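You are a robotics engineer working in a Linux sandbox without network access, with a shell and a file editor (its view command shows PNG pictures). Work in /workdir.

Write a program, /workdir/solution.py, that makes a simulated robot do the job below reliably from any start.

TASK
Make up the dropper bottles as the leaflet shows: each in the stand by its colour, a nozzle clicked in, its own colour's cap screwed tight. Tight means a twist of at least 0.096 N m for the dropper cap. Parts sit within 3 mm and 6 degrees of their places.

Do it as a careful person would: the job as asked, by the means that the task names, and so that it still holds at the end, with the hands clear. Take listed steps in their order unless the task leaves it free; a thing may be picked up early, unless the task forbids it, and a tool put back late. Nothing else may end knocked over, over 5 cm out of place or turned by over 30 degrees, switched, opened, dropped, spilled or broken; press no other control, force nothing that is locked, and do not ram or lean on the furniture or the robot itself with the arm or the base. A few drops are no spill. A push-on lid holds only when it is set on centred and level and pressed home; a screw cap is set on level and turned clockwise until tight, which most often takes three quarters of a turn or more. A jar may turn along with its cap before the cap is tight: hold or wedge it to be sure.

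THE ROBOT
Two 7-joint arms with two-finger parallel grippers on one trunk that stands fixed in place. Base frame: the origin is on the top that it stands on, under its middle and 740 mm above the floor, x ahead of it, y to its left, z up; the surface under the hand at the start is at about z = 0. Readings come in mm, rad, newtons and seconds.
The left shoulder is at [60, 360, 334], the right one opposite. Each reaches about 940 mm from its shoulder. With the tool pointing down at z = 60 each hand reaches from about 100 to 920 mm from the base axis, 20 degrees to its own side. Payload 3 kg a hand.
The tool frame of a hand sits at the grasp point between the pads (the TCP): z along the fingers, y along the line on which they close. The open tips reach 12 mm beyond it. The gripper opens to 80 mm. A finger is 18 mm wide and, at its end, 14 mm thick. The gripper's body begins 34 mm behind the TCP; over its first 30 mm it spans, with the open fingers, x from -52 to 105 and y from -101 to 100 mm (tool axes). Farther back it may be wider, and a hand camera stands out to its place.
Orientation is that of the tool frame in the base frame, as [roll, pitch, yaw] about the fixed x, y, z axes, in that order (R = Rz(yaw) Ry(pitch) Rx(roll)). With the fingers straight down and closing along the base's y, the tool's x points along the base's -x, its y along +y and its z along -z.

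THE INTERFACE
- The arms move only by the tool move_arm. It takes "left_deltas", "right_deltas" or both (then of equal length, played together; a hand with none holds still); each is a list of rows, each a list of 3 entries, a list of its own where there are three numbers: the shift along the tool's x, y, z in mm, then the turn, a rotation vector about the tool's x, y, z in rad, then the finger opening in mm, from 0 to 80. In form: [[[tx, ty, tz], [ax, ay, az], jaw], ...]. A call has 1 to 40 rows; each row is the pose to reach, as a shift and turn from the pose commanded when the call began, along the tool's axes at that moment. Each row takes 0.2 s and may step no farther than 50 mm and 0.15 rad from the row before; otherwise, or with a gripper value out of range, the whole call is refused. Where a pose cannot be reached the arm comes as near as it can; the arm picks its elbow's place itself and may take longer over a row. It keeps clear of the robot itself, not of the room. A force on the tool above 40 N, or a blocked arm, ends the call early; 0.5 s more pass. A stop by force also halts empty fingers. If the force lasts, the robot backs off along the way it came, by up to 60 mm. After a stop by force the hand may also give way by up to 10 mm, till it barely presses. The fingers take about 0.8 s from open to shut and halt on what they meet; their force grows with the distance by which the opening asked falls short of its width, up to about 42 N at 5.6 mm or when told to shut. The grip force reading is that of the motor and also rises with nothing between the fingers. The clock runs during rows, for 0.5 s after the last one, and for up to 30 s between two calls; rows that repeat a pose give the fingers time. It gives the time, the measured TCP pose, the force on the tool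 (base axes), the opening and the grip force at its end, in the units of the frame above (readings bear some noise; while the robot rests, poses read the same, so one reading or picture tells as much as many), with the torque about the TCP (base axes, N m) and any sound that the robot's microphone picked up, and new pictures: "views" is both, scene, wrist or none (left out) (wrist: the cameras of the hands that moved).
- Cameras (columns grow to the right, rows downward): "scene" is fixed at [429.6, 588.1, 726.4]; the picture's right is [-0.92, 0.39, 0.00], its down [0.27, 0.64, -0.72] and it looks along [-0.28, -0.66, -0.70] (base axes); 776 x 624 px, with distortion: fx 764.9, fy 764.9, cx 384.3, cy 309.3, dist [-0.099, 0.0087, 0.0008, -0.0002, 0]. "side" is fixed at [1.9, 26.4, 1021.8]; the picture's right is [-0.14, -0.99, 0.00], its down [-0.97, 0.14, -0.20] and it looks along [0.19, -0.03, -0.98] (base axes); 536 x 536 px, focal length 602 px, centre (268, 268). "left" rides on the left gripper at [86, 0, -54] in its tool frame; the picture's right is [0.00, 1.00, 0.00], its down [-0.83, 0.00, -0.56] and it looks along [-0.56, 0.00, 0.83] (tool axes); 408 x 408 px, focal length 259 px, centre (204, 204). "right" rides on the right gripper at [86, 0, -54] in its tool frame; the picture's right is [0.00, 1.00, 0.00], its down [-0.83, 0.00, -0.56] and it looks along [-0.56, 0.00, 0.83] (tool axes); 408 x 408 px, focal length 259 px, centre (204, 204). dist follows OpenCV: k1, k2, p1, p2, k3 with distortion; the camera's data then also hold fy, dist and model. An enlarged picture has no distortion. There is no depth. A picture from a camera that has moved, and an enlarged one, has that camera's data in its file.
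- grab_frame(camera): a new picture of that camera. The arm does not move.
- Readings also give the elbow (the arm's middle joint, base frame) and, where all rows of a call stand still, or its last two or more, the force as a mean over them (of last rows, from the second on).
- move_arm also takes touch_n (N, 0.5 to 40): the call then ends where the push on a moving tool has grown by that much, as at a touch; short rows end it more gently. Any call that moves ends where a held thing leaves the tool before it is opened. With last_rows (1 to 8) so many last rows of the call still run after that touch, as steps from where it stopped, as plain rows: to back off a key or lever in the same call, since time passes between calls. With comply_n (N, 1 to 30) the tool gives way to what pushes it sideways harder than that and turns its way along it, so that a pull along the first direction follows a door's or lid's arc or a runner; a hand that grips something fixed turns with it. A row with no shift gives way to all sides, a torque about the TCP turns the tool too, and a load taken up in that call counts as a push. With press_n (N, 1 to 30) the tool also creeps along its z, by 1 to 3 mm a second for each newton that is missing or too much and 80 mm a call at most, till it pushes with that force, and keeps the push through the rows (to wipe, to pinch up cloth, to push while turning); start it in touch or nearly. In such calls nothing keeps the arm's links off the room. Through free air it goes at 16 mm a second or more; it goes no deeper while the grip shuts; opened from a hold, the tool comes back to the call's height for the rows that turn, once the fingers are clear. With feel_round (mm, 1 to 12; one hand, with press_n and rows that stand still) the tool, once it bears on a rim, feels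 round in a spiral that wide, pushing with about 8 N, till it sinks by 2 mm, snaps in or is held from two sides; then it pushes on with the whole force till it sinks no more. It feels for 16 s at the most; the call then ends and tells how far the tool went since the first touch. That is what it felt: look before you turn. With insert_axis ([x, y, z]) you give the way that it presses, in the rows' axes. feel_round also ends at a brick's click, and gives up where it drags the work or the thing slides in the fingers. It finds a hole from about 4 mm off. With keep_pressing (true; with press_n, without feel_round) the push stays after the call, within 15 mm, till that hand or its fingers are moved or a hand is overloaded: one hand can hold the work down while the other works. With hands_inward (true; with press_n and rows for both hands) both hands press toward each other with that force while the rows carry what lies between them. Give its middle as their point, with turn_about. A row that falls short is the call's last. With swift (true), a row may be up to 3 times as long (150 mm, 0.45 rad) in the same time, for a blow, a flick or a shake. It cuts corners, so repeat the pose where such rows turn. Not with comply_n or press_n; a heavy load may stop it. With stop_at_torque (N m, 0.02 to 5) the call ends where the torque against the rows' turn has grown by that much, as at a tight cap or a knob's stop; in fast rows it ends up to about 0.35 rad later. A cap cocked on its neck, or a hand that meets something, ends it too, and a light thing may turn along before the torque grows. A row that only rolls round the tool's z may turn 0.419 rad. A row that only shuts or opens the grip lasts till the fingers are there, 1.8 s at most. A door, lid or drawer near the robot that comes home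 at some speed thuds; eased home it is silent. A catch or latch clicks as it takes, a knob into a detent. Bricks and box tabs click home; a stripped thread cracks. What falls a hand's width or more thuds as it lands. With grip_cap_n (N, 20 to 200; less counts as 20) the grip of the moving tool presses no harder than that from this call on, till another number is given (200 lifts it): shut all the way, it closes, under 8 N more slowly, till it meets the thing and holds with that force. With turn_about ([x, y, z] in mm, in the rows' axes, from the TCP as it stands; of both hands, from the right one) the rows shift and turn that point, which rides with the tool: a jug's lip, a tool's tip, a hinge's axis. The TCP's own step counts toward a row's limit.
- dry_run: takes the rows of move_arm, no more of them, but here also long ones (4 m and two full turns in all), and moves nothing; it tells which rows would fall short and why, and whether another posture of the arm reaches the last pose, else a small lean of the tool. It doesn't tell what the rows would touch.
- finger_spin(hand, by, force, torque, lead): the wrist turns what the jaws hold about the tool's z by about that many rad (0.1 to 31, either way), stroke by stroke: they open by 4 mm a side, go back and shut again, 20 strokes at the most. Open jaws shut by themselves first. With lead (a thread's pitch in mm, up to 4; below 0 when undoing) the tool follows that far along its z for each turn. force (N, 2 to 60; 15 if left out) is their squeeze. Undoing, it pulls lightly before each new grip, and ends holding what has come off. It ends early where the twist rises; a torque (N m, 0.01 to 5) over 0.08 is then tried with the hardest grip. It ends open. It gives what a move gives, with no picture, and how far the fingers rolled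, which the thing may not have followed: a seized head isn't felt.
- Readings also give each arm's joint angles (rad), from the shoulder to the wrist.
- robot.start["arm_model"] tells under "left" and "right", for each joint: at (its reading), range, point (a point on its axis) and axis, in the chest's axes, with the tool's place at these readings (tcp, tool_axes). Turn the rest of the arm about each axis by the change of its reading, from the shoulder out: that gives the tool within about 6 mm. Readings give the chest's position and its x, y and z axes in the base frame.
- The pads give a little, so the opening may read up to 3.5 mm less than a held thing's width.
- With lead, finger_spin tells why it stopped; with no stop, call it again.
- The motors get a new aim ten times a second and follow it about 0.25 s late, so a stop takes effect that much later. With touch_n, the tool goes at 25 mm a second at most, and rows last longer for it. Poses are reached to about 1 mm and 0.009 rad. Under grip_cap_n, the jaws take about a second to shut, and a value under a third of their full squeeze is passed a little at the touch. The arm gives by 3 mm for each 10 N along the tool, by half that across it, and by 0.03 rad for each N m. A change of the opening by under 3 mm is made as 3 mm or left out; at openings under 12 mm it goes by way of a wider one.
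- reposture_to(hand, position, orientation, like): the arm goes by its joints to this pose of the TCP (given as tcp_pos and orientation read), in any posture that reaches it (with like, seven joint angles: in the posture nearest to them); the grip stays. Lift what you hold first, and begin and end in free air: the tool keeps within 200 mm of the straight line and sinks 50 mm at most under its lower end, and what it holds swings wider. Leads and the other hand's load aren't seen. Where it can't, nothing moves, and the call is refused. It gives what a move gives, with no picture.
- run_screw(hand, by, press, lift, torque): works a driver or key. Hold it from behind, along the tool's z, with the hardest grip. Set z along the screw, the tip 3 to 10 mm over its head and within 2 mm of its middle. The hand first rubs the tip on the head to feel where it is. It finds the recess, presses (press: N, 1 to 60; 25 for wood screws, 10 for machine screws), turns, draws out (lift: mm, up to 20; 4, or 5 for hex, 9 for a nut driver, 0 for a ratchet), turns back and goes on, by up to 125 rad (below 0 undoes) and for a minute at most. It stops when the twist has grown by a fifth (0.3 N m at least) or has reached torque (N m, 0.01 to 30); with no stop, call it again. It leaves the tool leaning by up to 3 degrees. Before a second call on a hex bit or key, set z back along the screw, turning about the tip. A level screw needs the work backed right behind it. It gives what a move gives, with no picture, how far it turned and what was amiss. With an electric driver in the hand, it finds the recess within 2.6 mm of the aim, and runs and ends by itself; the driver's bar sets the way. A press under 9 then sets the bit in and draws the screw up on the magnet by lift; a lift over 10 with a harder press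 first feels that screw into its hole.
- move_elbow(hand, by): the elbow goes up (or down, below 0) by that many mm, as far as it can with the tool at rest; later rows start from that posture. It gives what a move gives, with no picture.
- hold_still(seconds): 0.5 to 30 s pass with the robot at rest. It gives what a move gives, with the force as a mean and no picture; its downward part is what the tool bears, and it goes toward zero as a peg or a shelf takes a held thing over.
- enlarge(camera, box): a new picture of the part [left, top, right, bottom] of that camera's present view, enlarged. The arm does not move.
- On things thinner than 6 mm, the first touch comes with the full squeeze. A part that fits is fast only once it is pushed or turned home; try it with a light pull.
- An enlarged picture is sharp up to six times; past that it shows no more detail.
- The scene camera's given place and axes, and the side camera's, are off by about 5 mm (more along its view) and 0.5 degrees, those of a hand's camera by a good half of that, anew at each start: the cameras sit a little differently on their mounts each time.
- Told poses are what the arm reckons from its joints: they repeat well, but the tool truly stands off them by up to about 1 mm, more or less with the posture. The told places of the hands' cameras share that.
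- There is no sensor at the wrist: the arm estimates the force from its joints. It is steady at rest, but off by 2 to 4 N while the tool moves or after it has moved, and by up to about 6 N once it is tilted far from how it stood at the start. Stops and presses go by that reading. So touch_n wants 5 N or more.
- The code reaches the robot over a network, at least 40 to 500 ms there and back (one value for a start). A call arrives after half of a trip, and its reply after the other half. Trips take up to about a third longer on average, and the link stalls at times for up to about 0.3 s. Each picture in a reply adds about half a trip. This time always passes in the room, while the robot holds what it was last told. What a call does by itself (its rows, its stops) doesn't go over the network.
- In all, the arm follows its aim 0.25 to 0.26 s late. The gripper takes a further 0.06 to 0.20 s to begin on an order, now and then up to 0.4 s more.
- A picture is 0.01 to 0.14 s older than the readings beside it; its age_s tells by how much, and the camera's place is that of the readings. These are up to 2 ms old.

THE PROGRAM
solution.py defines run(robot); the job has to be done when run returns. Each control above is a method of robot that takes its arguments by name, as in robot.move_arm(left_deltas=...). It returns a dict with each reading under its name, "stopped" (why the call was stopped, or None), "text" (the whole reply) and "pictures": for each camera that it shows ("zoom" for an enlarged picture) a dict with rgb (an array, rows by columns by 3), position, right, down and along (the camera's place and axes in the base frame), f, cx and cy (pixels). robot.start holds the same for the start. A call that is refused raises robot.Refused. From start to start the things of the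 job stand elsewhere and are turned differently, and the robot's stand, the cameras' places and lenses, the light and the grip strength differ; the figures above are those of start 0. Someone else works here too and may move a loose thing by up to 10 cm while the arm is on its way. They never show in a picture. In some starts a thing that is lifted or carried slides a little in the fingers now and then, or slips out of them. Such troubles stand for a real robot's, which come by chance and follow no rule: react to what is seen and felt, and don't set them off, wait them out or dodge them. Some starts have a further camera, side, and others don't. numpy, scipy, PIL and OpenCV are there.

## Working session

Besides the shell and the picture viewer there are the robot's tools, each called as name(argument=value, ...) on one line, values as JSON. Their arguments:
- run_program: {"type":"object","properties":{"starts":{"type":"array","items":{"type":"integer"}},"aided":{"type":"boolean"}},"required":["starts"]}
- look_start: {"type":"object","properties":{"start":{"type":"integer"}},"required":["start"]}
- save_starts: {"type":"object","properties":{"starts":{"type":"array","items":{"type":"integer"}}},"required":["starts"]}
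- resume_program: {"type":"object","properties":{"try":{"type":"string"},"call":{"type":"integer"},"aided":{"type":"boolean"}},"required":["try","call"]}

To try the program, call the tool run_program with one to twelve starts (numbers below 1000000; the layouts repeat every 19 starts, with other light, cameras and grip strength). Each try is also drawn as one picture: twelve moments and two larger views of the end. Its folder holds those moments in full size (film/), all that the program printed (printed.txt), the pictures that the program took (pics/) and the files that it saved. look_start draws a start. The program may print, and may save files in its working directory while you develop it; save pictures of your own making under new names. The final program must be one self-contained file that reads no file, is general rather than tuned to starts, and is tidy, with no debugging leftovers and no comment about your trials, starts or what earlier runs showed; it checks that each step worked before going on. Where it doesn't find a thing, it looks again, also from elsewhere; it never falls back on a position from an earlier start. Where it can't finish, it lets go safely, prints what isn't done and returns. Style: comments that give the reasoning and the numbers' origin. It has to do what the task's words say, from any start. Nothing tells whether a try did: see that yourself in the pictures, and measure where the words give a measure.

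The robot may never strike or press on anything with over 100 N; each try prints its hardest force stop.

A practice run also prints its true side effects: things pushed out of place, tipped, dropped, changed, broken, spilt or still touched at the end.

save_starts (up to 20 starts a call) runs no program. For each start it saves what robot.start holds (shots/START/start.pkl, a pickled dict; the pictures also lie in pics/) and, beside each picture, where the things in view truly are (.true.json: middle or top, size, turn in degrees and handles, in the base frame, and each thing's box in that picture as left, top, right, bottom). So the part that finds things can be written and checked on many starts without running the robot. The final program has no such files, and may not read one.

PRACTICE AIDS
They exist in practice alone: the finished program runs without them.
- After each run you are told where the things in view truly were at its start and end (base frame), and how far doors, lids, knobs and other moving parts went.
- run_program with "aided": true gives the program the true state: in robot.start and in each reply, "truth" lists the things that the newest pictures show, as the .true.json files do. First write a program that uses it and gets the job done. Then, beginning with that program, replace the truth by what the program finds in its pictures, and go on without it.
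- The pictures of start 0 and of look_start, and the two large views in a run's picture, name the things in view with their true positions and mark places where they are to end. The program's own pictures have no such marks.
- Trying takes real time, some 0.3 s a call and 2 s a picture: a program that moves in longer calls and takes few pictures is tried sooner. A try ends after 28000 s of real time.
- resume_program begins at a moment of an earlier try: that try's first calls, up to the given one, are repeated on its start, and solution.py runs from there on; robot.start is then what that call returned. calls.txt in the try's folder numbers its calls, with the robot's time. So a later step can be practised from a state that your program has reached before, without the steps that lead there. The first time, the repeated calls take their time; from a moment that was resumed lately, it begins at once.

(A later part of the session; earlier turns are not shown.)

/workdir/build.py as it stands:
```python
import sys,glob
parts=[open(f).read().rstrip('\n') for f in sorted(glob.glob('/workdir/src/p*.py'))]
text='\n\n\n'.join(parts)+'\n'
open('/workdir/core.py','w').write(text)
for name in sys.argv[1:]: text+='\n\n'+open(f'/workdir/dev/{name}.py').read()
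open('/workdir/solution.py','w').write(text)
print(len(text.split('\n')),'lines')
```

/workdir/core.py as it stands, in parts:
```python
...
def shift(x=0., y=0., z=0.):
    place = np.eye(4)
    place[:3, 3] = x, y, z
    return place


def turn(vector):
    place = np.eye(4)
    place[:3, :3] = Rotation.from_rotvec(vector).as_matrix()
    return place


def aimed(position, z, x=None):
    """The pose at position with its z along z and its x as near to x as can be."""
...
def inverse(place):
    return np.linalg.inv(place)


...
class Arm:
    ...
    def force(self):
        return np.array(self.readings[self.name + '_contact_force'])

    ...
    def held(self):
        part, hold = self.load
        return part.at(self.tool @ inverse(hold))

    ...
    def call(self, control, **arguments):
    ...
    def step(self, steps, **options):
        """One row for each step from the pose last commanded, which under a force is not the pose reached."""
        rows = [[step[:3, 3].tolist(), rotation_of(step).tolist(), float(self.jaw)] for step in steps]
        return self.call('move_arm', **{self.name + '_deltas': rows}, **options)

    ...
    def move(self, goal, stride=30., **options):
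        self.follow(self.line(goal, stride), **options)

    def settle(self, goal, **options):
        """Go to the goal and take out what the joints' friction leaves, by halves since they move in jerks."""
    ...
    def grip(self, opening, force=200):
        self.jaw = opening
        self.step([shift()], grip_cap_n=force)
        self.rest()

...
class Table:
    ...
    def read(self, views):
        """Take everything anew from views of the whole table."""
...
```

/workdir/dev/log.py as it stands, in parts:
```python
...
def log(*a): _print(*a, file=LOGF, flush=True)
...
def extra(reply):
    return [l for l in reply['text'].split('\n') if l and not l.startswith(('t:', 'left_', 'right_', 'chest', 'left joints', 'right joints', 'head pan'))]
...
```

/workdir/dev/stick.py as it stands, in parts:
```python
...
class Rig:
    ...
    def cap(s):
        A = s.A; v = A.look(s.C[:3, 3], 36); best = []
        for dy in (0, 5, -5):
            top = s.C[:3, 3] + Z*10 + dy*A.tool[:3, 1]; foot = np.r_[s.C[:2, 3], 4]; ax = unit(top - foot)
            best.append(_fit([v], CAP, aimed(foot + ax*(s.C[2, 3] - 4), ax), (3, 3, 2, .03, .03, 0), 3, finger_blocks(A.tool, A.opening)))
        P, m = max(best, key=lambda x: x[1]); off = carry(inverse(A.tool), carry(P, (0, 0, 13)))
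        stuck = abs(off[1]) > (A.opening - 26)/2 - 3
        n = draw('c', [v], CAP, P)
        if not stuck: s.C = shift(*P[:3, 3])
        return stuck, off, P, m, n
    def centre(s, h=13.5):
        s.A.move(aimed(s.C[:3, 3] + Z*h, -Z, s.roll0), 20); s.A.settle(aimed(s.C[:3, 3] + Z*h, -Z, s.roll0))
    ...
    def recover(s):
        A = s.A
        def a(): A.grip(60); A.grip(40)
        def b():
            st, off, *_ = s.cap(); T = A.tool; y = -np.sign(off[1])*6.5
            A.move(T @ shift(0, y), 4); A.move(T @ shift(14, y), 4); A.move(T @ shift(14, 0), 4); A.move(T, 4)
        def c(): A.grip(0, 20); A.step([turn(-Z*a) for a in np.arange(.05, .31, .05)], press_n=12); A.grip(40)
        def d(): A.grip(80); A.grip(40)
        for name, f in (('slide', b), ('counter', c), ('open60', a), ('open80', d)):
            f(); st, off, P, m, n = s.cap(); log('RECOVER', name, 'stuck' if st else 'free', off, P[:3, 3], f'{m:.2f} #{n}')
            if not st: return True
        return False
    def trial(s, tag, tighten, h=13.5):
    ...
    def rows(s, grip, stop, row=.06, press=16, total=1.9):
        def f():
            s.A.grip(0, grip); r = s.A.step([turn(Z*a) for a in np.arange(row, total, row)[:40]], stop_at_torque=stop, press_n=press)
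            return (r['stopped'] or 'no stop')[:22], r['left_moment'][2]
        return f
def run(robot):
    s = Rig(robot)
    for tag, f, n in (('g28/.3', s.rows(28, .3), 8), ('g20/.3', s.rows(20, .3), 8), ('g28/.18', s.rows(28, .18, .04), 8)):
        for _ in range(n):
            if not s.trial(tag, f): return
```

```bash
cd /workdir && python - <<'EOF'
s=open('dev/stick.py').read()
s=s[:s.index('def run(robot)')]
s=s.replace("stuck = abs(off[1]) > (A.opening - 26)/2 - 3","stuck = abs(off[1]) > (A.opening - 26)/2 - 1.5")
s=s.replace("def a(): A.grip(60); A.grip(40)","def a(): A.grip(64); A.grip(44)").replace("def d(): A.grip(80); A.grip(40)","def d(): A.grip(80); A.grip(46)")
s=s.replace("(('slide', b), ('counter', c), ('open60', a), ('open80', d))","(('open60', a), ('open80', d), ('counter', c), ('open80', d))")
s=s.replace("for dy in (0, 5, -5):","for dy in (0, 5, -5, 10, -10):")
s+='''    def spin(s, **k):
        def f():
            r = s.A.call('finger_spin', hand='left', by=2.5, lead=3, **k)
            return [l[:230] for l in extra(r)]
        return f
def run(robot):
    s = Rig(robot)
    for k in range(7):
        for tag, f in (('spin15', s.spin(force=15)), ('spin15/.15', s.spin(force=15, torque=.15)), ('g28/.18', s.rows(28, .18, .04)), ('g20/.18', s.rows(20, .18, .04, 10))):
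            if not s.trial(tag, f): return
'''
open('dev/stick.py','w').write(s)
EOF
python build.py log stick
```

```text
1971 lines
```

resume_program(try="020_start1", call=664)

```text
start 1: the program ran to its end; ended at 852 s after 47 calls; force stops 0; side effects: dropper red cap is still touched; picture: runs/022_start1/film.png
truly, at the start (base frame, mm): bottle stand middle [350.0, 29.0, 13.0], turned 48.0 degrees; paint bottle middle [245.0, 188.0, 39.0], turned -118.0 degrees; paint bottle middle [421.0, 212.0, 39.0], turned 36.0 degrees; paint bottle middle [121.0, 53.0, 39.0], turned 84.0 degrees; dropper nozzle middle [203.0, -149.0, 6.0], turned -25.0 degrees; dropper cap middle [411.0, -350.0, 13.0], turned -57.0 degrees; dropper nozzle middle [296.0, -118.0, 6.0], turned -177.0 degrees; dropper cap middle [141.0, -183.0, 13.0], turned 129.0 degrees; dropper nozzle middle [413.0, -217.0, 6.0], turned 133.0 degrees; dropper cap middle [222.0, -266.0, 13.0], turned -81.0 degrees; dropper leaflet middle [587.0, -85.0, 133.0], turned -85.0 degrees; box lid middle [595.0, 460.0, 147.0], turned -90.0 degrees; paint pot middle [630.0, -470.0, 44.0], turned -93.0 degrees; nozzle holder middle [330.0, -175.0, 8.0], turned -90.0 degrees; paint pot middle [580.0, -560.0, 44.0], turned -66.0 degrees; storage box middle [595.0, 460.0, 76.0], turned -90.0 degrees
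truly, at the end (base frame, mm): bottle stand middle [358.0, 16.0, 13.0], turned 44.0 degrees; paint bottle middle [305.0, -22.0, 43.0], turned -46.0 degrees; paint bottle middle [352.0, 24.0, 43.0], turned 44.0 degrees; paint bottle middle [396.0, 69.0, 43.0], turned 135.0 degrees; dropper nozzle middle [352.0, 24.0, 92.0], turned 164.0 degrees; dropper cap middle [306.0, -23.0, 90.0], turned 171.0 degrees; dropper cap middle [141.0, -183.0, 13.0], turned 129.0 degrees; dropper nozzle middle [397.0, 69.0, 92.0], turned -59.0 degrees; dropper cap middle [222.0, -278.0, 13.0], turned 55.0 degrees; nozzle holder middle [330.0, -175.0, 8.0], turned -90.0 degrees; dropper leaflet middle [587.0, -85.0, 133.0], turned -85.0 degrees
```

```bash
cd /workdir && grep  "TRIAL\|RECOV" runs/022_start1/log.txt | cut -c1-330; grep finger_spin runs/022_start1/log.txt | head -2 | cut -c1-700
```

```text
TRIAL spin15 STUCK turn=0.16 w=40.5 z=91.74 m=0.91 #1 [ 1.27 -7.1  -0.77] ['fingers rolled: 2.234', 'strokes: 5', 'stopped: it turns too hard, or the strokes slip, at about 0.76 N m']
RECOVER open60 stuck [ 1.1  -8.8  -0.61] [300.47 -19.71  91.78] 0.90 #2
RECOVER open80 stuck [  0.76 -10.07  -0.44] [301.01 -21.65  91.45] 0.96 #3
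RECOVER counter stuck [ 1.08 -6.55 -0.48] [302.84 -19.66  91.46] 0.86 #4
RECOVER open80 stuck [  0.94 -10.11   0.14] [305.05 -23.43  90.8 ] 0.92 #5
      829.2 l finger_spin  {'by': 2.5, 'lead': 3, 'force': 15} p=[300.4, -12.1, 103.9] F=[-1.7, 1.1, 0.4] Mz=0.05 w=40.5  ['fingers rolled: 2.234', 'strokes: 5', 'stopped: it turns too hard, or the strokes slip, at about 0.76 N m']
```

```bash
cd /workdir && python - <<'EOF'
s=open('dev/stick.py').read()
s=s[:s.index('def run(robot)')]
s=s.replace("(('open60', a), ('open80', d), ('counter', c), ('open80', d))","(('slide', b), ('counter', c), ('open60', a), ('slide', b), ('counter', c), ('open80', d))")
s+='''    def steps(s, grip, stop, row=.04, press=10, show=False):
        def f():
            A = s.A; A.grip(0, grip); M = []
            A.step([shift()]*6, press_n=press, keep_pressing=True)
            for k in range(50):
                r = A.step([turn(Z*row)], press_n=press, keep_pressing=True); M.append(r['left_moment'][2])
                if len(M) > 1 and min(M[-2:]) > stop or M[-1] > stop + .1: break
            return np.round(np.array(M)*100).astype(int).tolist()
        return f
def run(robot):
    s = Rig(robot)
    for k in range(8):
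        for tag, f in (('g28/.18', s.rows(28, .18, .03, 12, 1.22)), ('g20/.18', s.rows(20, .18, .03, 12, 1.22)), ('steps20', s.steps(20, .22))):
            if not s.trial(tag, f): return
'''
open('dev/stick.py','w').write(s)
EOF
python build.py log stick
```

```text
1980 lines
```

resume_program(try="020_start1", call=664)

```text
start 1: the program ran to its end; ended at 1702 s after 868 calls; force stops 0; side effects: none; picture: runs/023_start1/film.png
truly, at the start (base frame, mm): bottle stand middle [350.0, 29.0, 13.0], turned 48.0 degrees; paint bottle middle [245.0, 188.0, 39.0], turned -118.0 degrees; paint bottle middle [421.0, 212.0, 39.0], turned 36.0 degrees; paint bottle middle [121.0, 53.0, 39.0], turned 84.0 degrees; dropper nozzle middle [203.0, -149.0, 6.0], turned -25.0 degrees; dropper cap middle [411.0, -350.0, 13.0], turned -57.0 degrees; dropper nozzle middle [296.0, -118.0, 6.0], turned -177.0 degrees; dropper cap middle [141.0, -183.0, 13.0], turned 129.0 degrees; dropper nozzle middle [413.0, -217.0, 6.0], turned 133.0 degrees; dropper cap middle [222.0, -266.0, 13.0], turned -81.0 degrees; dropper leaflet middle [587.0, -85.0, 133.0], turned -85.0 degrees; box lid middle [595.0, 460.0, 147.0], turned -90.0 degrees; paint pot middle [630.0, -470.0, 44.0], turned -93.0 degrees; nozzle holder middle [330.0, -175.0, 8.0], turned -90.0 degrees; paint pot middle [580.0, -560.0, 44.0], turned -66.0 degrees; storage box middle [595.0, 460.0, 76.0], turned -90.0 degrees
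truly, at the end (base frame, mm): bottle stand middle [332.0, 37.0, 13.0], turned 44.0 degrees; paint bottle middle [279.0, 0.0, 43.0], turned -46.0 degrees; paint bottle middle [326.0, 44.0, 43.0], turned 44.0 degrees; paint bottle middle [371.0, 88.0, 43.0], turned 134.0 degrees; dropper nozzle middle [326.0, 44.0, 92.0], turned 163.0 degrees; dropper cap middle [279.0, 0.0, 91.0], turned -105.0 degrees; dropper cap middle [141.0, -183.0, 13.0], turned 129.0 degrees; dropper nozzle middle [371.0, 88.0, 92.0], turned -61.0 degrees; dropper cap middle [222.0, -278.0, 13.0], turned 55.0 degrees; nozzle holder middle [330.0, -175.0, 8.0], turned -90.0 degrees; dropper leaflet middle [587.0, -85.0, 133.0], turned -85.0 degrees
```

```bash
cd /workdir && grep  "TRIAL\|RECOV" runs/023_start1/log.txt | cut -c1-330
```

```text
TRIAL g28/.18 ok turn=0.34 w=26.0 z=91.08 m=0.96 #1 [1.09 0.27 0.52] ('stopped in row 13 (lef', 0.1)
TRIAL stuck on loosening
RECOVER slide stuck [-1.05 -8.84  3.7 ] [307.05 -16.5   88.39] 0.48 #4
RECOVER counter free [ 8.7  -0.37 -2.29] [298.15 -19.66  92.26] 0.72 #5
TRIAL g20/.18 ok turn=0.15 w=25.5 z=91.39 m=0.86 #6 [-2.22  5.59  1.14] ('stopped in row 7 (left', 0.1)
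TRIAL steps20 STUCK turn=1.91 w=25.8 z=92.09 m=0.91 #8 [ 0.67 -6.59 -0.66] [0, 7, 2, -4, 1, 2, 3, 4, 8, 7, 2, 1, 4, 10, 4, 4, 8, 11, 8, 9, 19, 19, 12, 9, 11, 10, 12, -1, -5, -4, 1, -2, -3, 4, 8, 6, 6, 9, 2, 6, 12, 14, 4, 9, 13, 10, 10, 7, -1, 8]
RECOVER slide free [ 0.57 -0.85  1.17] [300.48 -14.23  90.92] 0.96 #10
TRIAL g28/.18 STUCK turn=0.18 w=25.8 z=92.08 m=0.94 #12 [ 0.43  6.61 -0.42] ('stopped in row 8 (left', 0.22)
RECOVER slide free [-0.15  1.21 -0.19] [300.52 -13.84  91.3 ] 0.92 #14
TRIAL g20/.18 ok turn=1.14 w=26.0 z=91.28 m=0.94 #16 [ 1.63  0.26 -0.39] ('no stop', 0.22)
TRIAL steps20 STUCK turn=1.89 w=25.3 z=91.73 m=0.96 #18 [ 0.74 -7.01 -0.69] [5, 5, 14, 9, 12, 12, 13, 11, 13, 0, 5, 6, 6, 7, 1, 3, 8, 6, 11, 6, 11, 15, 14, 16, 16, 12, 11, 10, 13, 21, 16, 17, 20, 21, 12, 9, 14, 15, 8, 17, 17, 9, 12, 13, 13, 10, 6, 14, 18, 15]
RECOVER slide free [0.7  0.39 0.11] [300.76 -14.29  90.5 ] 0.96 #20
TRIAL g28/.18 ok turn=1.14 w=25.3 z=90.42 m=0.88 #22 [ 1.21  0.11 -0.03] ('no stop', 0.25)
TRIAL g20/.18 ok turn=0.05 w=26.0 z=90.61 m=0.96 #24 [-0.03  0.85  0.4 ] ('stopped in row 3 (left', 0.07)
TRIAL steps20 STUCK turn=1.87 w=25.1 z=91.49 m=0.97 #26 [ 0.87 -7.12 -0.45] [11, 9, 14, 4, 5, 16, 4, 5, 12, 5, 1, 2, 5, 9, 12, 11, 18, 10, 16, 12, 9, 14, 15, 20, 13, 15, 14, 14, 22, 17, 19, 19, 8, 7, 9, 9, 10, 8, 12, 9, 4, 14, 15, 20, 23, 17, 20, 25, 26]
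RECOVER slide stuck [-7.11 -6.72  1.55] [295.55 -15.05  88.9 ] 0.53 #28
RECOVER counter stuck [ -9.42 -11.27   3.56] [293.5  -19.34  87.39] 0.49 #29
RECOVER open60 stuck [-5.39 -8.6   1.52] [293.88 -15.92  89.62] 0.57 #30
RECOVER slide stuck [-8.39 -8.53  2.48] [293.94 -18.57  88.  ] 0.53 #32
RECOVER counter stuck [ -0.26 -11.28  -2.5 ] [290.89 -16.1   92.92] 0.46 #33
RECOVER open80 free [ 0.14 -6.06 -3.85] [294.39 -13.71  94.29] 0.43 #34
TRIAL g28/.18 ok turn=0.92 w=24.8 z=95.53 m=0.50 #36 [ 9.92 -1.78 -5.47] ('stopped in row 33 (lef', 0.13)
TRIAL g20/.18 ok turn=0.18 w=24.8 z=99.49 m=0.54 #38 [-0.45  0.87  0.11] ('stopped in row 8 (left', 0.13)
TRIAL steps20 STUCK turn=0.96 w=25.3 z=99.78 m=0.54 #40 [-0.13 -6.86 -5.63] [-1, 13, 14, 13, 21, 18, 23, 11, 15, 16, 14, 14, 16, 13, 10, 5, 13, 17, 15, 14, 13, 15, 20, 32, 30]
RECOVER slide free [ 0.44  2.26 -4.49] [289.1   -5.18  98.6 ] 0.59 #42
TRIAL g28/.18 ok turn=0.75 w=24.8 z=97.60 m=0.64 #44 [2.1  1.23 1.1 ] ('stopped in row 26 (lef', 0.2)
TRIAL g20/.18 ok turn=0.97 w=25.3 z=97.09 m=0.56 #46 [-0.13  0.2  -0.89] ('stopped in row 35 (lef', 0.22)
TRIAL steps20 ok turn=0.76 w=24.8 z=96.72 m=0.54 #48 [ 0.35  0.46 -5.12] [-1, 4, 16, 14, 7, 6, 13, 15, 16, 18, 10, 6, 13, 12, 6, 6, 15, 18, 23, 23]
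TRIAL g28/.18 ok turn=0.24 w=25.1 z=95.23 m=0.54 #50 [2.94 0.46 1.27] ('stopped in row 10 (lef', 0.07)
TRIAL g20/.18 ok turn=0.20 w=25.8 z=90.85 m=0.96 #52 [0.48 0.84 0.46] ('stopped in row 8 (left', 0.13)
TRIAL steps20 ok turn=1.27 w=26.0 z=90.61 m=0.94 #54 [-0.92  0.3  -3.9 ] [-7, 3, 11, 7, 12, 4, 12, 3, 4, 5, 15, 14, 13, 14, 19, 17, 17, 20, 14, 15, 10, 9, 7, 10, 15, 9, 10, 15, 14, 19, 18, 26, 23]
TRIAL g28/.18 ok turn=0.59 w=25.8 z=90.90 m=0.98 #56 [0.35 0.36 0.1 ] ('stopped in row 22 (lef', 0.22)
TRIAL g20/.18 ok turn=0.23 w=25.8 z=91.12 m=0.85 #58 [ 0.63  0.61 -0.02] ('stopped in row 9 (left', 0.15)
TRIAL steps20 ok turn=1.44 w=26.0 z=91.01 m=0.94 #60 [ 0.63  0.58 -3.81] [14, 11, 19, 18, 15, 15, 15, 13, 21, 15, 12, 10, 8, 5, 11, 12, 15, 9, 10, 8, 15, 12, 8, 14, 11, 14, 15, 11, 11, 11, 19, 21, 15, 18, 16, 25, 23]
TRIAL g28/.18 STUCK turn=0.40 w=26.0 z=92.29 m=0.88 #62 [ 0.38  6.64 -0.38] ('stopped in row 15 (lef', 0.24)
RECOVER slide free [0.17 0.66 0.67] [288.91  -8.    91.12] 0.97 #64
TRIAL stuck on loosening
RECOVER slide free [ 6.25  0.3  -0.5 ] [285.67 -12.82  92.07] 0.74 #67
TRIAL g20/.18 STUCK turn=1.12 w=26.0 z=91.18 m=0.92 #68 [ 2.82  5.35 -1.09] ('no stop', 0.12)
RECOVER slide stuck [ 2.67  6.05 -1.25] [289.9   -7.    91.04] 0.90 #70
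RECOVER counter free [ 2.25  4.55 -1.51] [289.65  -7.65  91.  ] 0.98 #71
TRIAL steps20 STUCK turn=1.91 w=25.1 z=91.57 m=0.89 #73 [ 0.75 -7.03 -0.7 ] [11, 5, 10, 9, 4, 1, 9, 16, 16, 11, 19, 13, 8, 10, 15, 14, 3, 8, 5, 5, 6, 10, 11, 12, 17, 17, 16, 16, 17, 13, 12, 7, 10, 11, 9, 10, 12, 11, 18, 16, 21, 17, 21, 22, 19, 16, 13, 16, 13, 15]
RECOVER slide stuck [-2.89 -6.92  1.2 ] [283.7   -4.34  89.55] 0.63 #75
RECOVER counter stuck [-0.7  -6.72  0.16] [284.2   -4.09  91.62] 0.62 #76
RECOVER open60 stuck [-5.57 -8.4   1.05] [282.6  -10.22  90.35] 0.63 #77
RECOVER slide free [-3.16 -6.35  0.54] [284.86  -7.36  91.56] 0.45 #79
TRIAL stuck on loosening
RECOVER slide free [-2.16 -1.73 -0.61] [289.2   -8.41  90.91] 0.57 #82
```

```bash
cd /workdir && python - <<'EOF'
s=open('dev/stick.py').read()
s=s[:s.index('def run(robot)')]
s+='''    def off_trial(s, dx, grip, press, total, h=13.5, stop=None):
        A = s.A; G = aimed(s.C[:3, 3] + Z*h, -Z, s.roll0) @ shift(-dx); A.move(G, 20); A.settle(G); A.grip(0, grip); w0 = A.opening; M = []; F = []
        A.step([shift()]*6, press_n=press, keep_pressing=True); c = shift(dx)
        for k in range(int(total/.15)):
            r = A.step([c @ turn(Z*a) @ inverse(c) for a in (.05, .1, .15)], press_n=press, keep_pressing=True); M.append(r['left_moment'][2]); F.append(np.hypot(*A.force[:2]))
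            if r['stopped']: break
        w = A.opening; A.grip(40)
        st, off, P, m, n = s.cap(); log('TRIAL', dx, grip, press, 'STUCK' if st else 'ok', f'w={w0}/{w} at={P[:3, 3].round(1)} m={m:.2f} #{n}', off.round(1), np.round(np.array(M)*100).astype(int).tolist(), f'F={max(F):.0f}', r['stopped'] or '')
        return not st or s.recover()
def run(robot):
    s = Rig(robot); rng = np.random.default_rng(0)
    s.off_trial(5.5, 28, 12, 2.)
    for k in range(7):
        for dx, grip, press in ((5.5, 28, 12), (-5.5, 28, 12), (5.5, 42, 12)):
            if not s.off_trial(dx, grip, press, rng.uniform(.6, 1.3)): return
'''
open('dev/stick.py','w').write(s)
EOF
python build.py log stick
```

```text
1990 lines
```

resume_program(try="020_start1", call=664)

```text
start 1: the program ran to its end; ended at 1338 s after 504 calls; force stops 0; side effects: none; picture: runs/024_start1/film.png
truly, at the start (base frame, mm): bottle stand middle [350.0, 29.0, 13.0], turned 48.0 degrees; paint bottle middle [245.0, 188.0, 39.0], turned -118.0 degrees; paint bottle middle [421.0, 212.0, 39.0], turned 36.0 degrees; paint bottle middle [121.0, 53.0, 39.0], turned 84.0 degrees; dropper nozzle middle [203.0, -149.0, 6.0], turned -25.0 degrees; dropper cap middle [411.0, -350.0, 13.0], turned -57.0 degrees; dropper nozzle middle [296.0, -118.0, 6.0], turned -177.0 degrees; dropper cap middle [141.0, -183.0, 13.0], turned 129.0 degrees; dropper nozzle middle [413.0, -217.0, 6.0], turned 133.0 degrees; dropper cap middle [222.0, -266.0, 13.0], turned -81.0 degrees; dropper leaflet middle [587.0, -85.0, 133.0], turned -85.0 degrees; box lid middle [595.0, 460.0, 147.0], turned -90.0 degrees; paint pot middle [630.0, -470.0, 44.0], turned -93.0 degrees; nozzle holder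 middle [330.0, -175.0, 8.0], turned -90.0 degrees; paint pot middle [580.0, -560.0, 44.0], turned -66.0 degrees; storage box middle [595.0, 460.0, 76.0], turned -90.0 degrees
truly, at the end (base frame, mm): bottle stand middle [342.0, -18.0, 13.0], turned 2.0 degrees; paint bottle middle [278.0, -9.0, 43.0], turned -90.0 degrees; paint bottle middle [343.0, -8.0, 43.0], turned 2.0 degrees; paint bottle middle [406.0, -5.0, 43.0], turned 92.0 degrees; dropper nozzle middle [343.0, -8.0, 92.0], turned 121.0 degrees; dropper cap middle [278.0, -9.0, 90.0], turned 113.0 degrees; dropper cap middle [141.0, -183.0, 13.0], turned 129.0 degrees; dropper nozzle middle [406.0, -5.0, 92.0], turned -103.0 degrees; dropper cap middle [222.0, -278.0, 13.0], turned 55.0 degrees; nozzle holder middle [330.0, -175.0, 8.0], turned -90.0 degrees; dropper leaflet middle [587.0, -85.0, 133.0], turned -85.0 degrees
```

```bash
cd /workdir && grep  "TRIAL\|RECOV" runs/024_start1/log.txt | cut -c1-230
```

```text
TRIAL 5.5 28 12 ok w=25.8/25.3 at=[300.  -12.5  90.4] m=0.98 #1 [ 5.2 -0.2 -5. ] [3, -6, 3, 5, -2, 21, 12, 8, 17, 27, 25, 22, 13] F=4 
TRIAL 5.5 28 12 STUCK w=25.3/25.5 at=[303.9 -10.2  91. ] m=0.91 #2 [ 4.5  6.4 -0.3] [122, 82, 115, 127, 136, 104] F=6 
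RECOVER slide free [11.21  2.21 -0.51] [296.14  -9.21  90.71] 0.69 #4
TRIAL -5.5 28 12 STUCK w=25.8/10.6 at=[303.4  -1.8  87.8] m=0.53 #5 [-10.7  10.   -0.8] [69, 23, 16, 23, 9] F=7 stopped in row 3 (left hand): the held thing left the tool; the commanded pose is now the measured one
RECOVER slide stuck [-12.23  10.29   0.33] [304.19  -2.23  87.29] 0.53 #7
RECOVER counter stuck [-16.34  -5.5  -17.57] [302.43 -13.92  88.05] 0.79 #8
RECOVER open60 free [-16.37  -5.53 -18.22] [302.41 -13.95  88.7 ] 0.94 #9
TRIAL 5.5 42 12 ok w=24.8/23.7 at=[301.6 -14.1  90.4] m=0.95 #10 [ 6.1 -0.6 -7.2] [46, 44, 16, 38] F=4 
TRIAL 5.5 28 12 ok w=25.5/24.4 at=[301.8 -13.8  90.5] m=0.94 #11 [ 4.9  0.2 -7.3] [55, 45, 14, 37] F=4 
TRIAL -5.5 28 12 STUCK w=25.3/25.5 at=[295.3 -14.5  90.8] m=0.94 #12 [ 2.9 -6.7 -0.2] [71, 87, 64, 58, 87, 78, 81] F=7 
RECOVER slide stuck [-6.06 -8.45  3.74] [297.04 -19.46  86.66] 0.66 #14
RECOVER counter stuck [-1.2  -6.43  1.56] [296.96 -15.21  89.27] 0.70 #15
RECOVER open60 stuck [-3.97 -8.62  3.03] [298.15 -18.11  87.91] 0.70 #16
RECOVER slide free [-2.38 -0.6  -9.82] [294.76  -9.81  94.7 ] 0.47 #18
TRIAL 5.5 42 12 ok w=24.6/0.7 at=[293.  -13.   93.4] m=0.58 #19 [ 7.2 -3.2 -2. ] [22, 34, 7, 25, 6] F=6 stopped in row 3 (left hand): the held thing left the tool; the commanded pose is now the measured one
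TRIAL 5.5 28 12 ok w=25.3/7.6 at=[292.8 -17.1  91.2] m=0.50 #20 [ 7.6 -3.4 -3.7] [19, 27, 14, 20, 2] F=8 stopped in row 3 (left hand): the held thing left the tool; the commanded pose is now the measured one
TRIAL -5.5 28 12 ok w=26.5/24.8 at=[295.2 -17.   89.4] m=0.57 #21 [-7.1  1.5 -5.5] [24, 47, 38, 25, 24, 46, 21] F=8 
TRIAL 5.5 42 12 STUCK w=23.7/0.0 at=[294.3  -8.9  87.2] m=0.55 #22 [6.4 8.8 0.2] [5] F=2 stopped in row 3 (left hand): the held thing left the tool; the commanded pose is now the measured one
RECOVER slide stuck [10.95  6.78 -2.15] [289.68 -10.74  89.03] 0.78 #24
RECOVER counter stuck [ 10.53  10.23 -11.46] [290.56 -10.78  87.24] 0.60 #25
RECOVER open60 stuck [  9.9   11.26 -11.14] [290.88 -10.04  86.88] 0.60 #26
RECOVER slide stuck [  8.98  -8.05 -13.43] [299.5  -23.99  89.39] 0.47 #28
RECOVER counter stuck [ 12.35  10.91 -26.64] [289.9  -12.9   89.97] 0.62 #29
RECOVER open80 free [ 13.2   -1.71 -26.81] [297.53 -21.54  90.12] 0.52 #30
TRIAL 5.5 28 12 ok w=0.0/0.0 at=[298.9 -17.   90.8] m=0.60 #31 [ 11.2   4.  -25.7] [15, 13, 18, 7, 16, 13, 18, 10] F=4 
TRIAL -5.5 28 12 ok w=24.4/0.0 at=[294.3 -13.9  92.7] m=0.59 #32 [ 0.9  4.8 -4.3] [17] F=0 stopped in row 3 (left hand): the held thing left the tool; the commanded pose is now the measured one
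TRIAL 5.5 42 12 ok w=0.0/0.0 at=[293.4 -13.3  92.7] m=0.68 #33 [  9.7   1.4 -28.1] [14, 18, 21, 27] F=4 
TRIAL 5.5 28 12 STUCK w=0.0/0.0 at=[300.9  -6.1  92.4] m=0.40 #34 [  9.8   9.8 -25.5] [20, 20, 9, 22, 26, 17, 25, 7] F=7 
RECOVER slide stuck [  6.54  15.38 -26.29] [303.72  -4.25  91.52] 0.70 #36
RECOVER counter free [  6.01  -1.29 -27.36] [295.7  -14.88  91.88] 0.68 #37
TRIAL -5.5 28 12 ok w=26.2/23.7 at=[289.6 -13.1  96.6] m=0.53 #38 [  0.3   0.7 -12.3] [28, 32, 13, 36] F=8 
TRIAL 5.5 42 12 ok w=23.0/0.0 at=[288.4 -13.2  97.1] m=0.54 #39 [ 8.3  0.4 -1.8] [-4] F=1 stopped in row 3 (left hand): the held thing left the tool; the commanded pose is now the measured one
TRIAL 5.5 28 12 ok w=23.2/2.3 at=[283.7  -9.6  98.6] m=0.53 #40 [10.7  5.4 -6.1] [10] F=3 stopped in row 3 (left hand): the held thing left the tool; the commanded pose is now the measured one
TRIAL -5.5 28 12 STUCK w=25.1/24.8 at=[292.2  -4.9  97. ] m=0.44 #41 [-6.6 10.  -5.3] [39, 44, 42, 34, 37, 45, 37, 22] F=6 
RECOVER slide free [-0.27  4.22 -8.01] [283.73  -2.47  99.83] 0.48 #43
TRIAL 5.5 42 12 STUCK w=23.0/1.8 at=[283.3 -10.7  99.9] m=0.41 #44 [10.  -8.3 -3. ] [12] F=2 stopped in row 3 (left hand): the held thing left the tool; the commanded pose is now the measured one
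RECOVER slide stuck [14.04 -5.58 -6.07] [278.22  -9.95 102.38] 0.57 #46
RECOVER counter free [ 16.82  -1.35 -29.13] [278.08 -10.23 102.3 ] 0.61 #47
TRIAL 5.5 28 12 ok w=24.8/24.6 at=[277.   -9.7 100.9] m=0.56 #48 [ 5.9  0.6 -3.3] [26, 36, 26, 17, 40] F=7 
TRIAL -5.5 28 12 ok w=25.3/24.8 at=[277.4  -9.6 100.3] m=0.51 #49 [-4.9  0.7 -5.5] [18, 57, 44, 28, 27] F=9 
TRIAL 5.5 42 12 ok w=25.1/24.4 at=[277.8  -9.9 100.2] m=0.48 #50 [ 5.4 -0.  -6.2] [13, 57, 46, 31] F=6 
```

```bash
cd /workdir && python - <<'EOF'
s=open('dev/stick.py').read()
s=s[:s.index('def run(robot)')]
s+='''    def curve(s, row, n, until=None):
        A = s.A; M = []
        for k in range(n):
            r = A.step([turn(Z*row)]); M.append(r['left_moment'][2])
            if until and len(M) > 3 and M[-1] - np.median(M[:4]) > until: break
        return np.round(np.array(M)*100).astype(int).tolist()
def run(robot):
    s = Rig(robot); A = s.A
    s.centre(); log('TRIAL air', s.curve(.04, 15), s.curve(-.04, 15))
    for k in range(8):
        s.centre(); A.grip(0, 200); g = A.readings['left_grasp_force']; w = A.opening; A.step([shift(z=1), shift(z=2)]); F = A.force
        if k:
            back = s.curve(-.05, 14)
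        else: back = []
        fw = s.curve(.04, 50, .2); F2 = A.force; held = []
        for _ in range(3): held.append(A.call('hold_still', seconds=1)['left_moment'][2])
        A.grip(40); st, off, P, m, n = s.cap()
        log('TRIAL', 'STUCK' if st else 'ok', f'g={g} w={w} at={P[:3, 3].round(1)} m={m:.2f} #{n}', off.round(1), F, F2, 'back', back, 'fw', fw, held, A.readings['left_moment'][2])
        if st and not s.recover(): return
'''
open('dev/stick.py','w').write(s)
EOF
python build.py log stick
```

```text
2003 lines
```

resume_program(try="020_start1", call=664)

```text
start 1: the program ran to its end; ended at 1226 s after 509 calls; force stops 0; side effects: dropper yellow is still touched; picture: runs/025_start1/film.png
truly, at the start (base frame, mm): bottle stand middle [350.0, 29.0, 13.0], turned 48.0 degrees; paint bottle middle [245.0, 188.0, 39.0], turned -118.0 degrees; paint bottle middle [421.0, 212.0, 39.0], turned 36.0 degrees; paint bottle middle [121.0, 53.0, 39.0], turned 84.0 degrees; dropper nozzle middle [203.0, -149.0, 6.0], turned -25.0 degrees; dropper cap middle [411.0, -350.0, 13.0], turned -57.0 degrees; dropper nozzle middle [296.0, -118.0, 6.0], turned -177.0 degrees; dropper cap middle [141.0, -183.0, 13.0], turned 129.0 degrees; dropper nozzle middle [413.0, -217.0, 6.0], turned 133.0 degrees; dropper cap middle [222.0, -266.0, 13.0], turned -81.0 degrees; dropper leaflet middle [587.0, -85.0, 133.0], turned -85.0 degrees; box lid middle [595.0, 460.0, 147.0], turned -90.0 degrees; paint pot middle [630.0, -470.0, 44.0], turned -93.0 degrees; nozzle holder middle [330.0, -175.0, 8.0], turned -90.0 degrees; paint pot middle [580.0, -560.0, 44.0], turned -66.0 degrees; storage box middle [595.0, 460.0, 76.0], turned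 -90.0 degrees
truly, at the end (base frame, mm): bottle stand middle [313.0, 20.0, 13.0], turned 39.0 degrees; paint bottle middle [258.0, -13.0, 43.0], turned -51.0 degrees; paint bottle middle [309.0, 29.0, 44.0], turned 39.0 degrees; paint bottle middle [357.0, 68.0, 43.0], turned 129.0 degrees; dropper nozzle middle [312.0, 33.0, 93.0], turned 158.0 degrees; dropper cap middle [258.0, -13.0, 90.0], turned 168.0 degrees; dropper cap middle [141.0, -183.0, 13.0], turned 129.0 degrees; dropper nozzle middle [357.0, 68.0, 92.0], turned -66.0 degrees; dropper cap middle [222.0, -278.0, 13.0], turned 55.0 degrees; nozzle holder middle [330.0, -175.0, 8.0], turned -90.0 degrees; dropper leaflet middle [587.0, -85.0, 133.0], turned -85.0 degrees
```

```bash
cd /workdir && grep  "TRIAL\|RECOV" runs/025_start1/log.txt | sed 's/, / /g' | cut -c1-430
```

```text
TRIAL air [7 5 1 4 -3 4 6 13 10 9 6 16 12 10 11] [12 12 17 17 16 9 9 7 18 12 18 13 14 11 7]
TRIAL ok g=50.1 w=26.0 at=[299.9 -12.   90.5] m=0.94 #1 [ 0.8 -0.4 -0.1] [-0.7  0.7  2.2] [-1.3 -2.3  1.8] back [] fw [10 7 10 13 10 15 20 14 13 14 8 9 2 6 7 8 7 12 7 5 12 6 8 6 14 9 9 14 17 17 13 11 14 10 13 10 12 15 12 17 23 22 51] [0.43 0.4 0.37] -0.02
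TRIAL ok g=49.7 w=25.5 at=[300.  -12.8  90.3] m=0.95 #2 [ 0.5 -0.1  0.7] [-2.5  0.2  4.1] [-3.5  0.   5.7] back [-10 -9 -11 -10 -24 -7 5 2 -5 2 7 6 13 12] fw [13 18 19 22 15 5 6 9 10 13 11 9 14 8 12 17 17 97] [0.88 0.8 0.75] 0.09
TRIAL ok g=50.0 w=25.5 at=[299.9 -13.2  90.4] m=0.96 #3 [0.5 0.5 0.7] [-2.4  2.3  5.9] [-3.3  2.7  4.8] back [7 -1 -13 -14 -9 -6 -12 -10 -5 2 6 3 5 2] fw [2 8 13 18 19 17 18 22 25 20 20 24 28 27 33] [0.35 0.35 0.35] 0.16
TRIAL ok g=49.4 w=25.8 at=[300.  -13.1  90.4] m=0.96 #4 [-0.6 -0.2 -1.4] [-2.7  1.6  4.8] [-3.   0.5  2.6] back [9 4 -5 -2 0 4 5 -1 2 7 7 6 8 4] fw [10 7 5 12 11 9 11 12 18 13 12 19 26 27 25 27 28 21 19 66] [0.57 0.52 0.49] 0.09
TRIAL ok g=50.1 w=25.5 at=[300.1 -13.3  90.2] m=0.96 #5 [0.3 0.2 0.7] [-0.8  2.5  6. ] [-2.9  3.1  5.8] back [13 4 -1 3 -3 -4 0 0 3 -3 5 2 -3 2] fw [14 12 7 7 10 16 15 14 15 20 26 20 20 24 34] [0.32 0.34 0.35] 0.17
TRIAL ok g=50.0 w=26.0 at=[300.1 -13.4  90.3] m=0.97 #6 [0.4 0.1 0.1] [-2.   2.9  5.1] [-2.9  1.4  4.4] back [11 -8 -2 -3 3 -2 -5 1 12 12 16 3 13 8] fw [6 19 17 12 9 -4 -7 -5 0 7 13 19 20 20 19 21 18 24 24 59] [0.54 0.54 0.48] 0.12
TRIAL STUCK g=50.6 w=25.3 at=[297.8  -8.2  91.4] m=0.93 #7 [-0.1  7.2 -0.3] [-2.3  1.6  5.1] [-2.2  3.4  5.3] back [1 -8 -8 -5 -8 -5 3 -1 0 7 4 0 1 3] fw [13 11 6 7 13 2 7 10 14 12 14 17 23 25 24 34] [0.35 0.35 0.34] 0.28
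RECOVER slide stuck [-4.97  6.91  2.44] [296.73  -9.28  88.14] 0.79 #9
RECOVER counter stuck [ 0.2   7.2  -0.63] [289.03 -10.51  92.02] 0.80 #10
RECOVER open60 stuck [-9.03  9.18  4.63] [294.78  -2.62  86.19] 0.54 #11
RECOVER slide stuck [-10.64  -8.55  -0.57] [302.34 -18.16  90.64] 0.42 #13
RECOVER counter free [-9.4  -2.46  2.3 ] [296.25 -10.06  89.42] 0.51 #14
TRIAL STUCK g=39.1 w=0.0 at=[289.1 -16.   89.5] m=0.15 #15 [  0.5 -10.9   0.4] [-1.5  0.7 -0.6] [ 1.3 -1.6  1.5] back [3 6 7 3 -3 1 2 10 4 9 14 -1 -3 0] fw [4 4 8 10 9 8 11 11 4 7 11 7 14 16 12 7 16 10 9 13 13 12 17 6 5 9 10 8 11 7 10 12 16 11 16 12 14 17 13 15 11 17 13 9 11 16 12 10 10 4] [0.04 0.05 0.09] 0.04
RECOVER slide stuck [-0.83 -9.58 -0.12] [287.79 -16.14  88.51] 0.15 #17
RECOVER counter free [  1.81  -0.93 -23.82] [291.82 -12.47  88.62] 0.42 #18
```

```bash
cd /workdir && wc -l src/*.py dev/*.py && cat src/p0_head.py src/p1_geom.py
```

```text
    24 src/p0_head.py
    95 src/p1_geom.py
   104 src/p2_shapes.py
   310 src/p3_vision.py
   306 src/p4_arm.py
   272 src/p5_find.py
   247 src/p6_plan.py
   453 src/p7_job.py
    16 dev/cap1.py
    19 dev/cap2.py
    17 dev/collect.py
    81 dev/log.py
   121 dev/phys.py
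    24 dev/probe.py
     4 dev/res.py
    92 dev/stick.py
  2185 total
"""Make up three dropper bottles: bottles into the stand, nozzles clicked in, caps screwed tight.

Lengths are in mm, angles in rad, forces in N. A pose is a 4 x 4 matrix in the base frame.
"""
import copy
import itertools
from collections import Counter, namedtuple

import cv2
import numpy as np
from scipy.optimize import least_squares
from scipy.spatial.transform import Rotation


class Trouble(Exception):
    """A step did not work; the caller may look again and retry."""


class Changed(Trouble):
    """The plan will not do, but nothing on the table has been disturbed."""


def first(entry):
    return entry[0]
# ---------------------------------------------------------------- geometry

X, Y, Z = np.eye(3)


def unit(vector):
    return vector / np.linalg.norm(vector)


def shift(x=0., y=0., z=0.):
    place = np.eye(4)
    place[:3, 3] = x, y, z
    return place


def turn(vector):
    place = np.eye(4)
    place[:3, :3] = Rotation.from_rotvec(vector).as_matrix()
    return place


def aimed(position, z, x=None):
    """The pose at position with its z along z and its x as near to x as can be."""
    z = unit(np.asarray(z, float))
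    x = np.asarray(x if x is not None else X if abs(z[0]) < 0.8 else Y, float)
    x = unit(x - z * (x @ z))
    place = shift(*position)
    place[:3, :3] = np.c_[x, np.cross(z, x), z]
    return place


def heading(angle, rise=0.):
    return np.array([np.cos(angle) * np.cos(rise), np.sin(angle) * np.cos(rise), np.sin(rise)])


def inverse(place):
    return np.linalg.inv(place)


def carry(place, points):
    return np.asarray(points, float) @ place[:3, :3].T + place[:3, 3]


def rotation_of(place):
    return Rotation.from_matrix(place[..., :3, :3]).as_rotvec()


def apart(one, other):
    """Distance and angle between two poses."""
    step = inverse(one) @ other
    return np.linalg.norm(step[:3, 3]), np.linalg.norm(rotation_of(step))


def angle_between(one, other):
    return np.arccos(np.clip(unit(one) @ unit(other), -1, 1))


def between(one, other, share):
    """The pose at that share of the straight way from one pose to the other."""
    step = inverse(one) @ other
    return one @ shift(*step[:3, 3] * share) @ turn(rotation_of(step) * share)


def ring(radius, z, half=None):
    """A circle round the z axis or, with half, an oblong with corners of that radius."""
    angles = (np.arange(48) + 0.5) * np.pi / 24
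    flat = np.c_[np.cos(angles), np.sin(angles)]
    corner = 0 if half is None else np.sign(flat) * (np.asarray(half) - radius)
    return np.c_[radius * flat + corner, np.full(48, z)]


def lathe(*profile):
    return np.vstack([ring(*section) for section in profile])


def corners(xs, ys, zs):
    return np.array(list(itertools.product(xs, ys, zs)), float)


class Block:
    """A box that the hands must miss; round its upright edges fully and it is a cylinder."""

    def __init__(self, place, half, rounding=0.):
        self.place, self.half, self.rounding = place, np.array(half, float), rounding

    def distance(self, points):
        out = np.abs((points - self.place[:3, 3]) @ self.place[:3, :3]) - self.half
        x, y = out[..., 0] + self.rounding, out[..., 1] + self.rounding
        side = np.hypot(np.maximum(x, 0), np.maximum(y, 0)) + np.minimum(np.maximum(x, y), 0) - self.rounding
        end = out[..., 2]
        return np.hypot(np.maximum(side, 0), np.maximum(end, 0)) + np.minimum(np.maximum(side, end), 0)


def post(place, radius, low, high):
    return Block(place @ shift(z=(low + high) / 2), (radius, radius, (high - low) / 2), radius)
```

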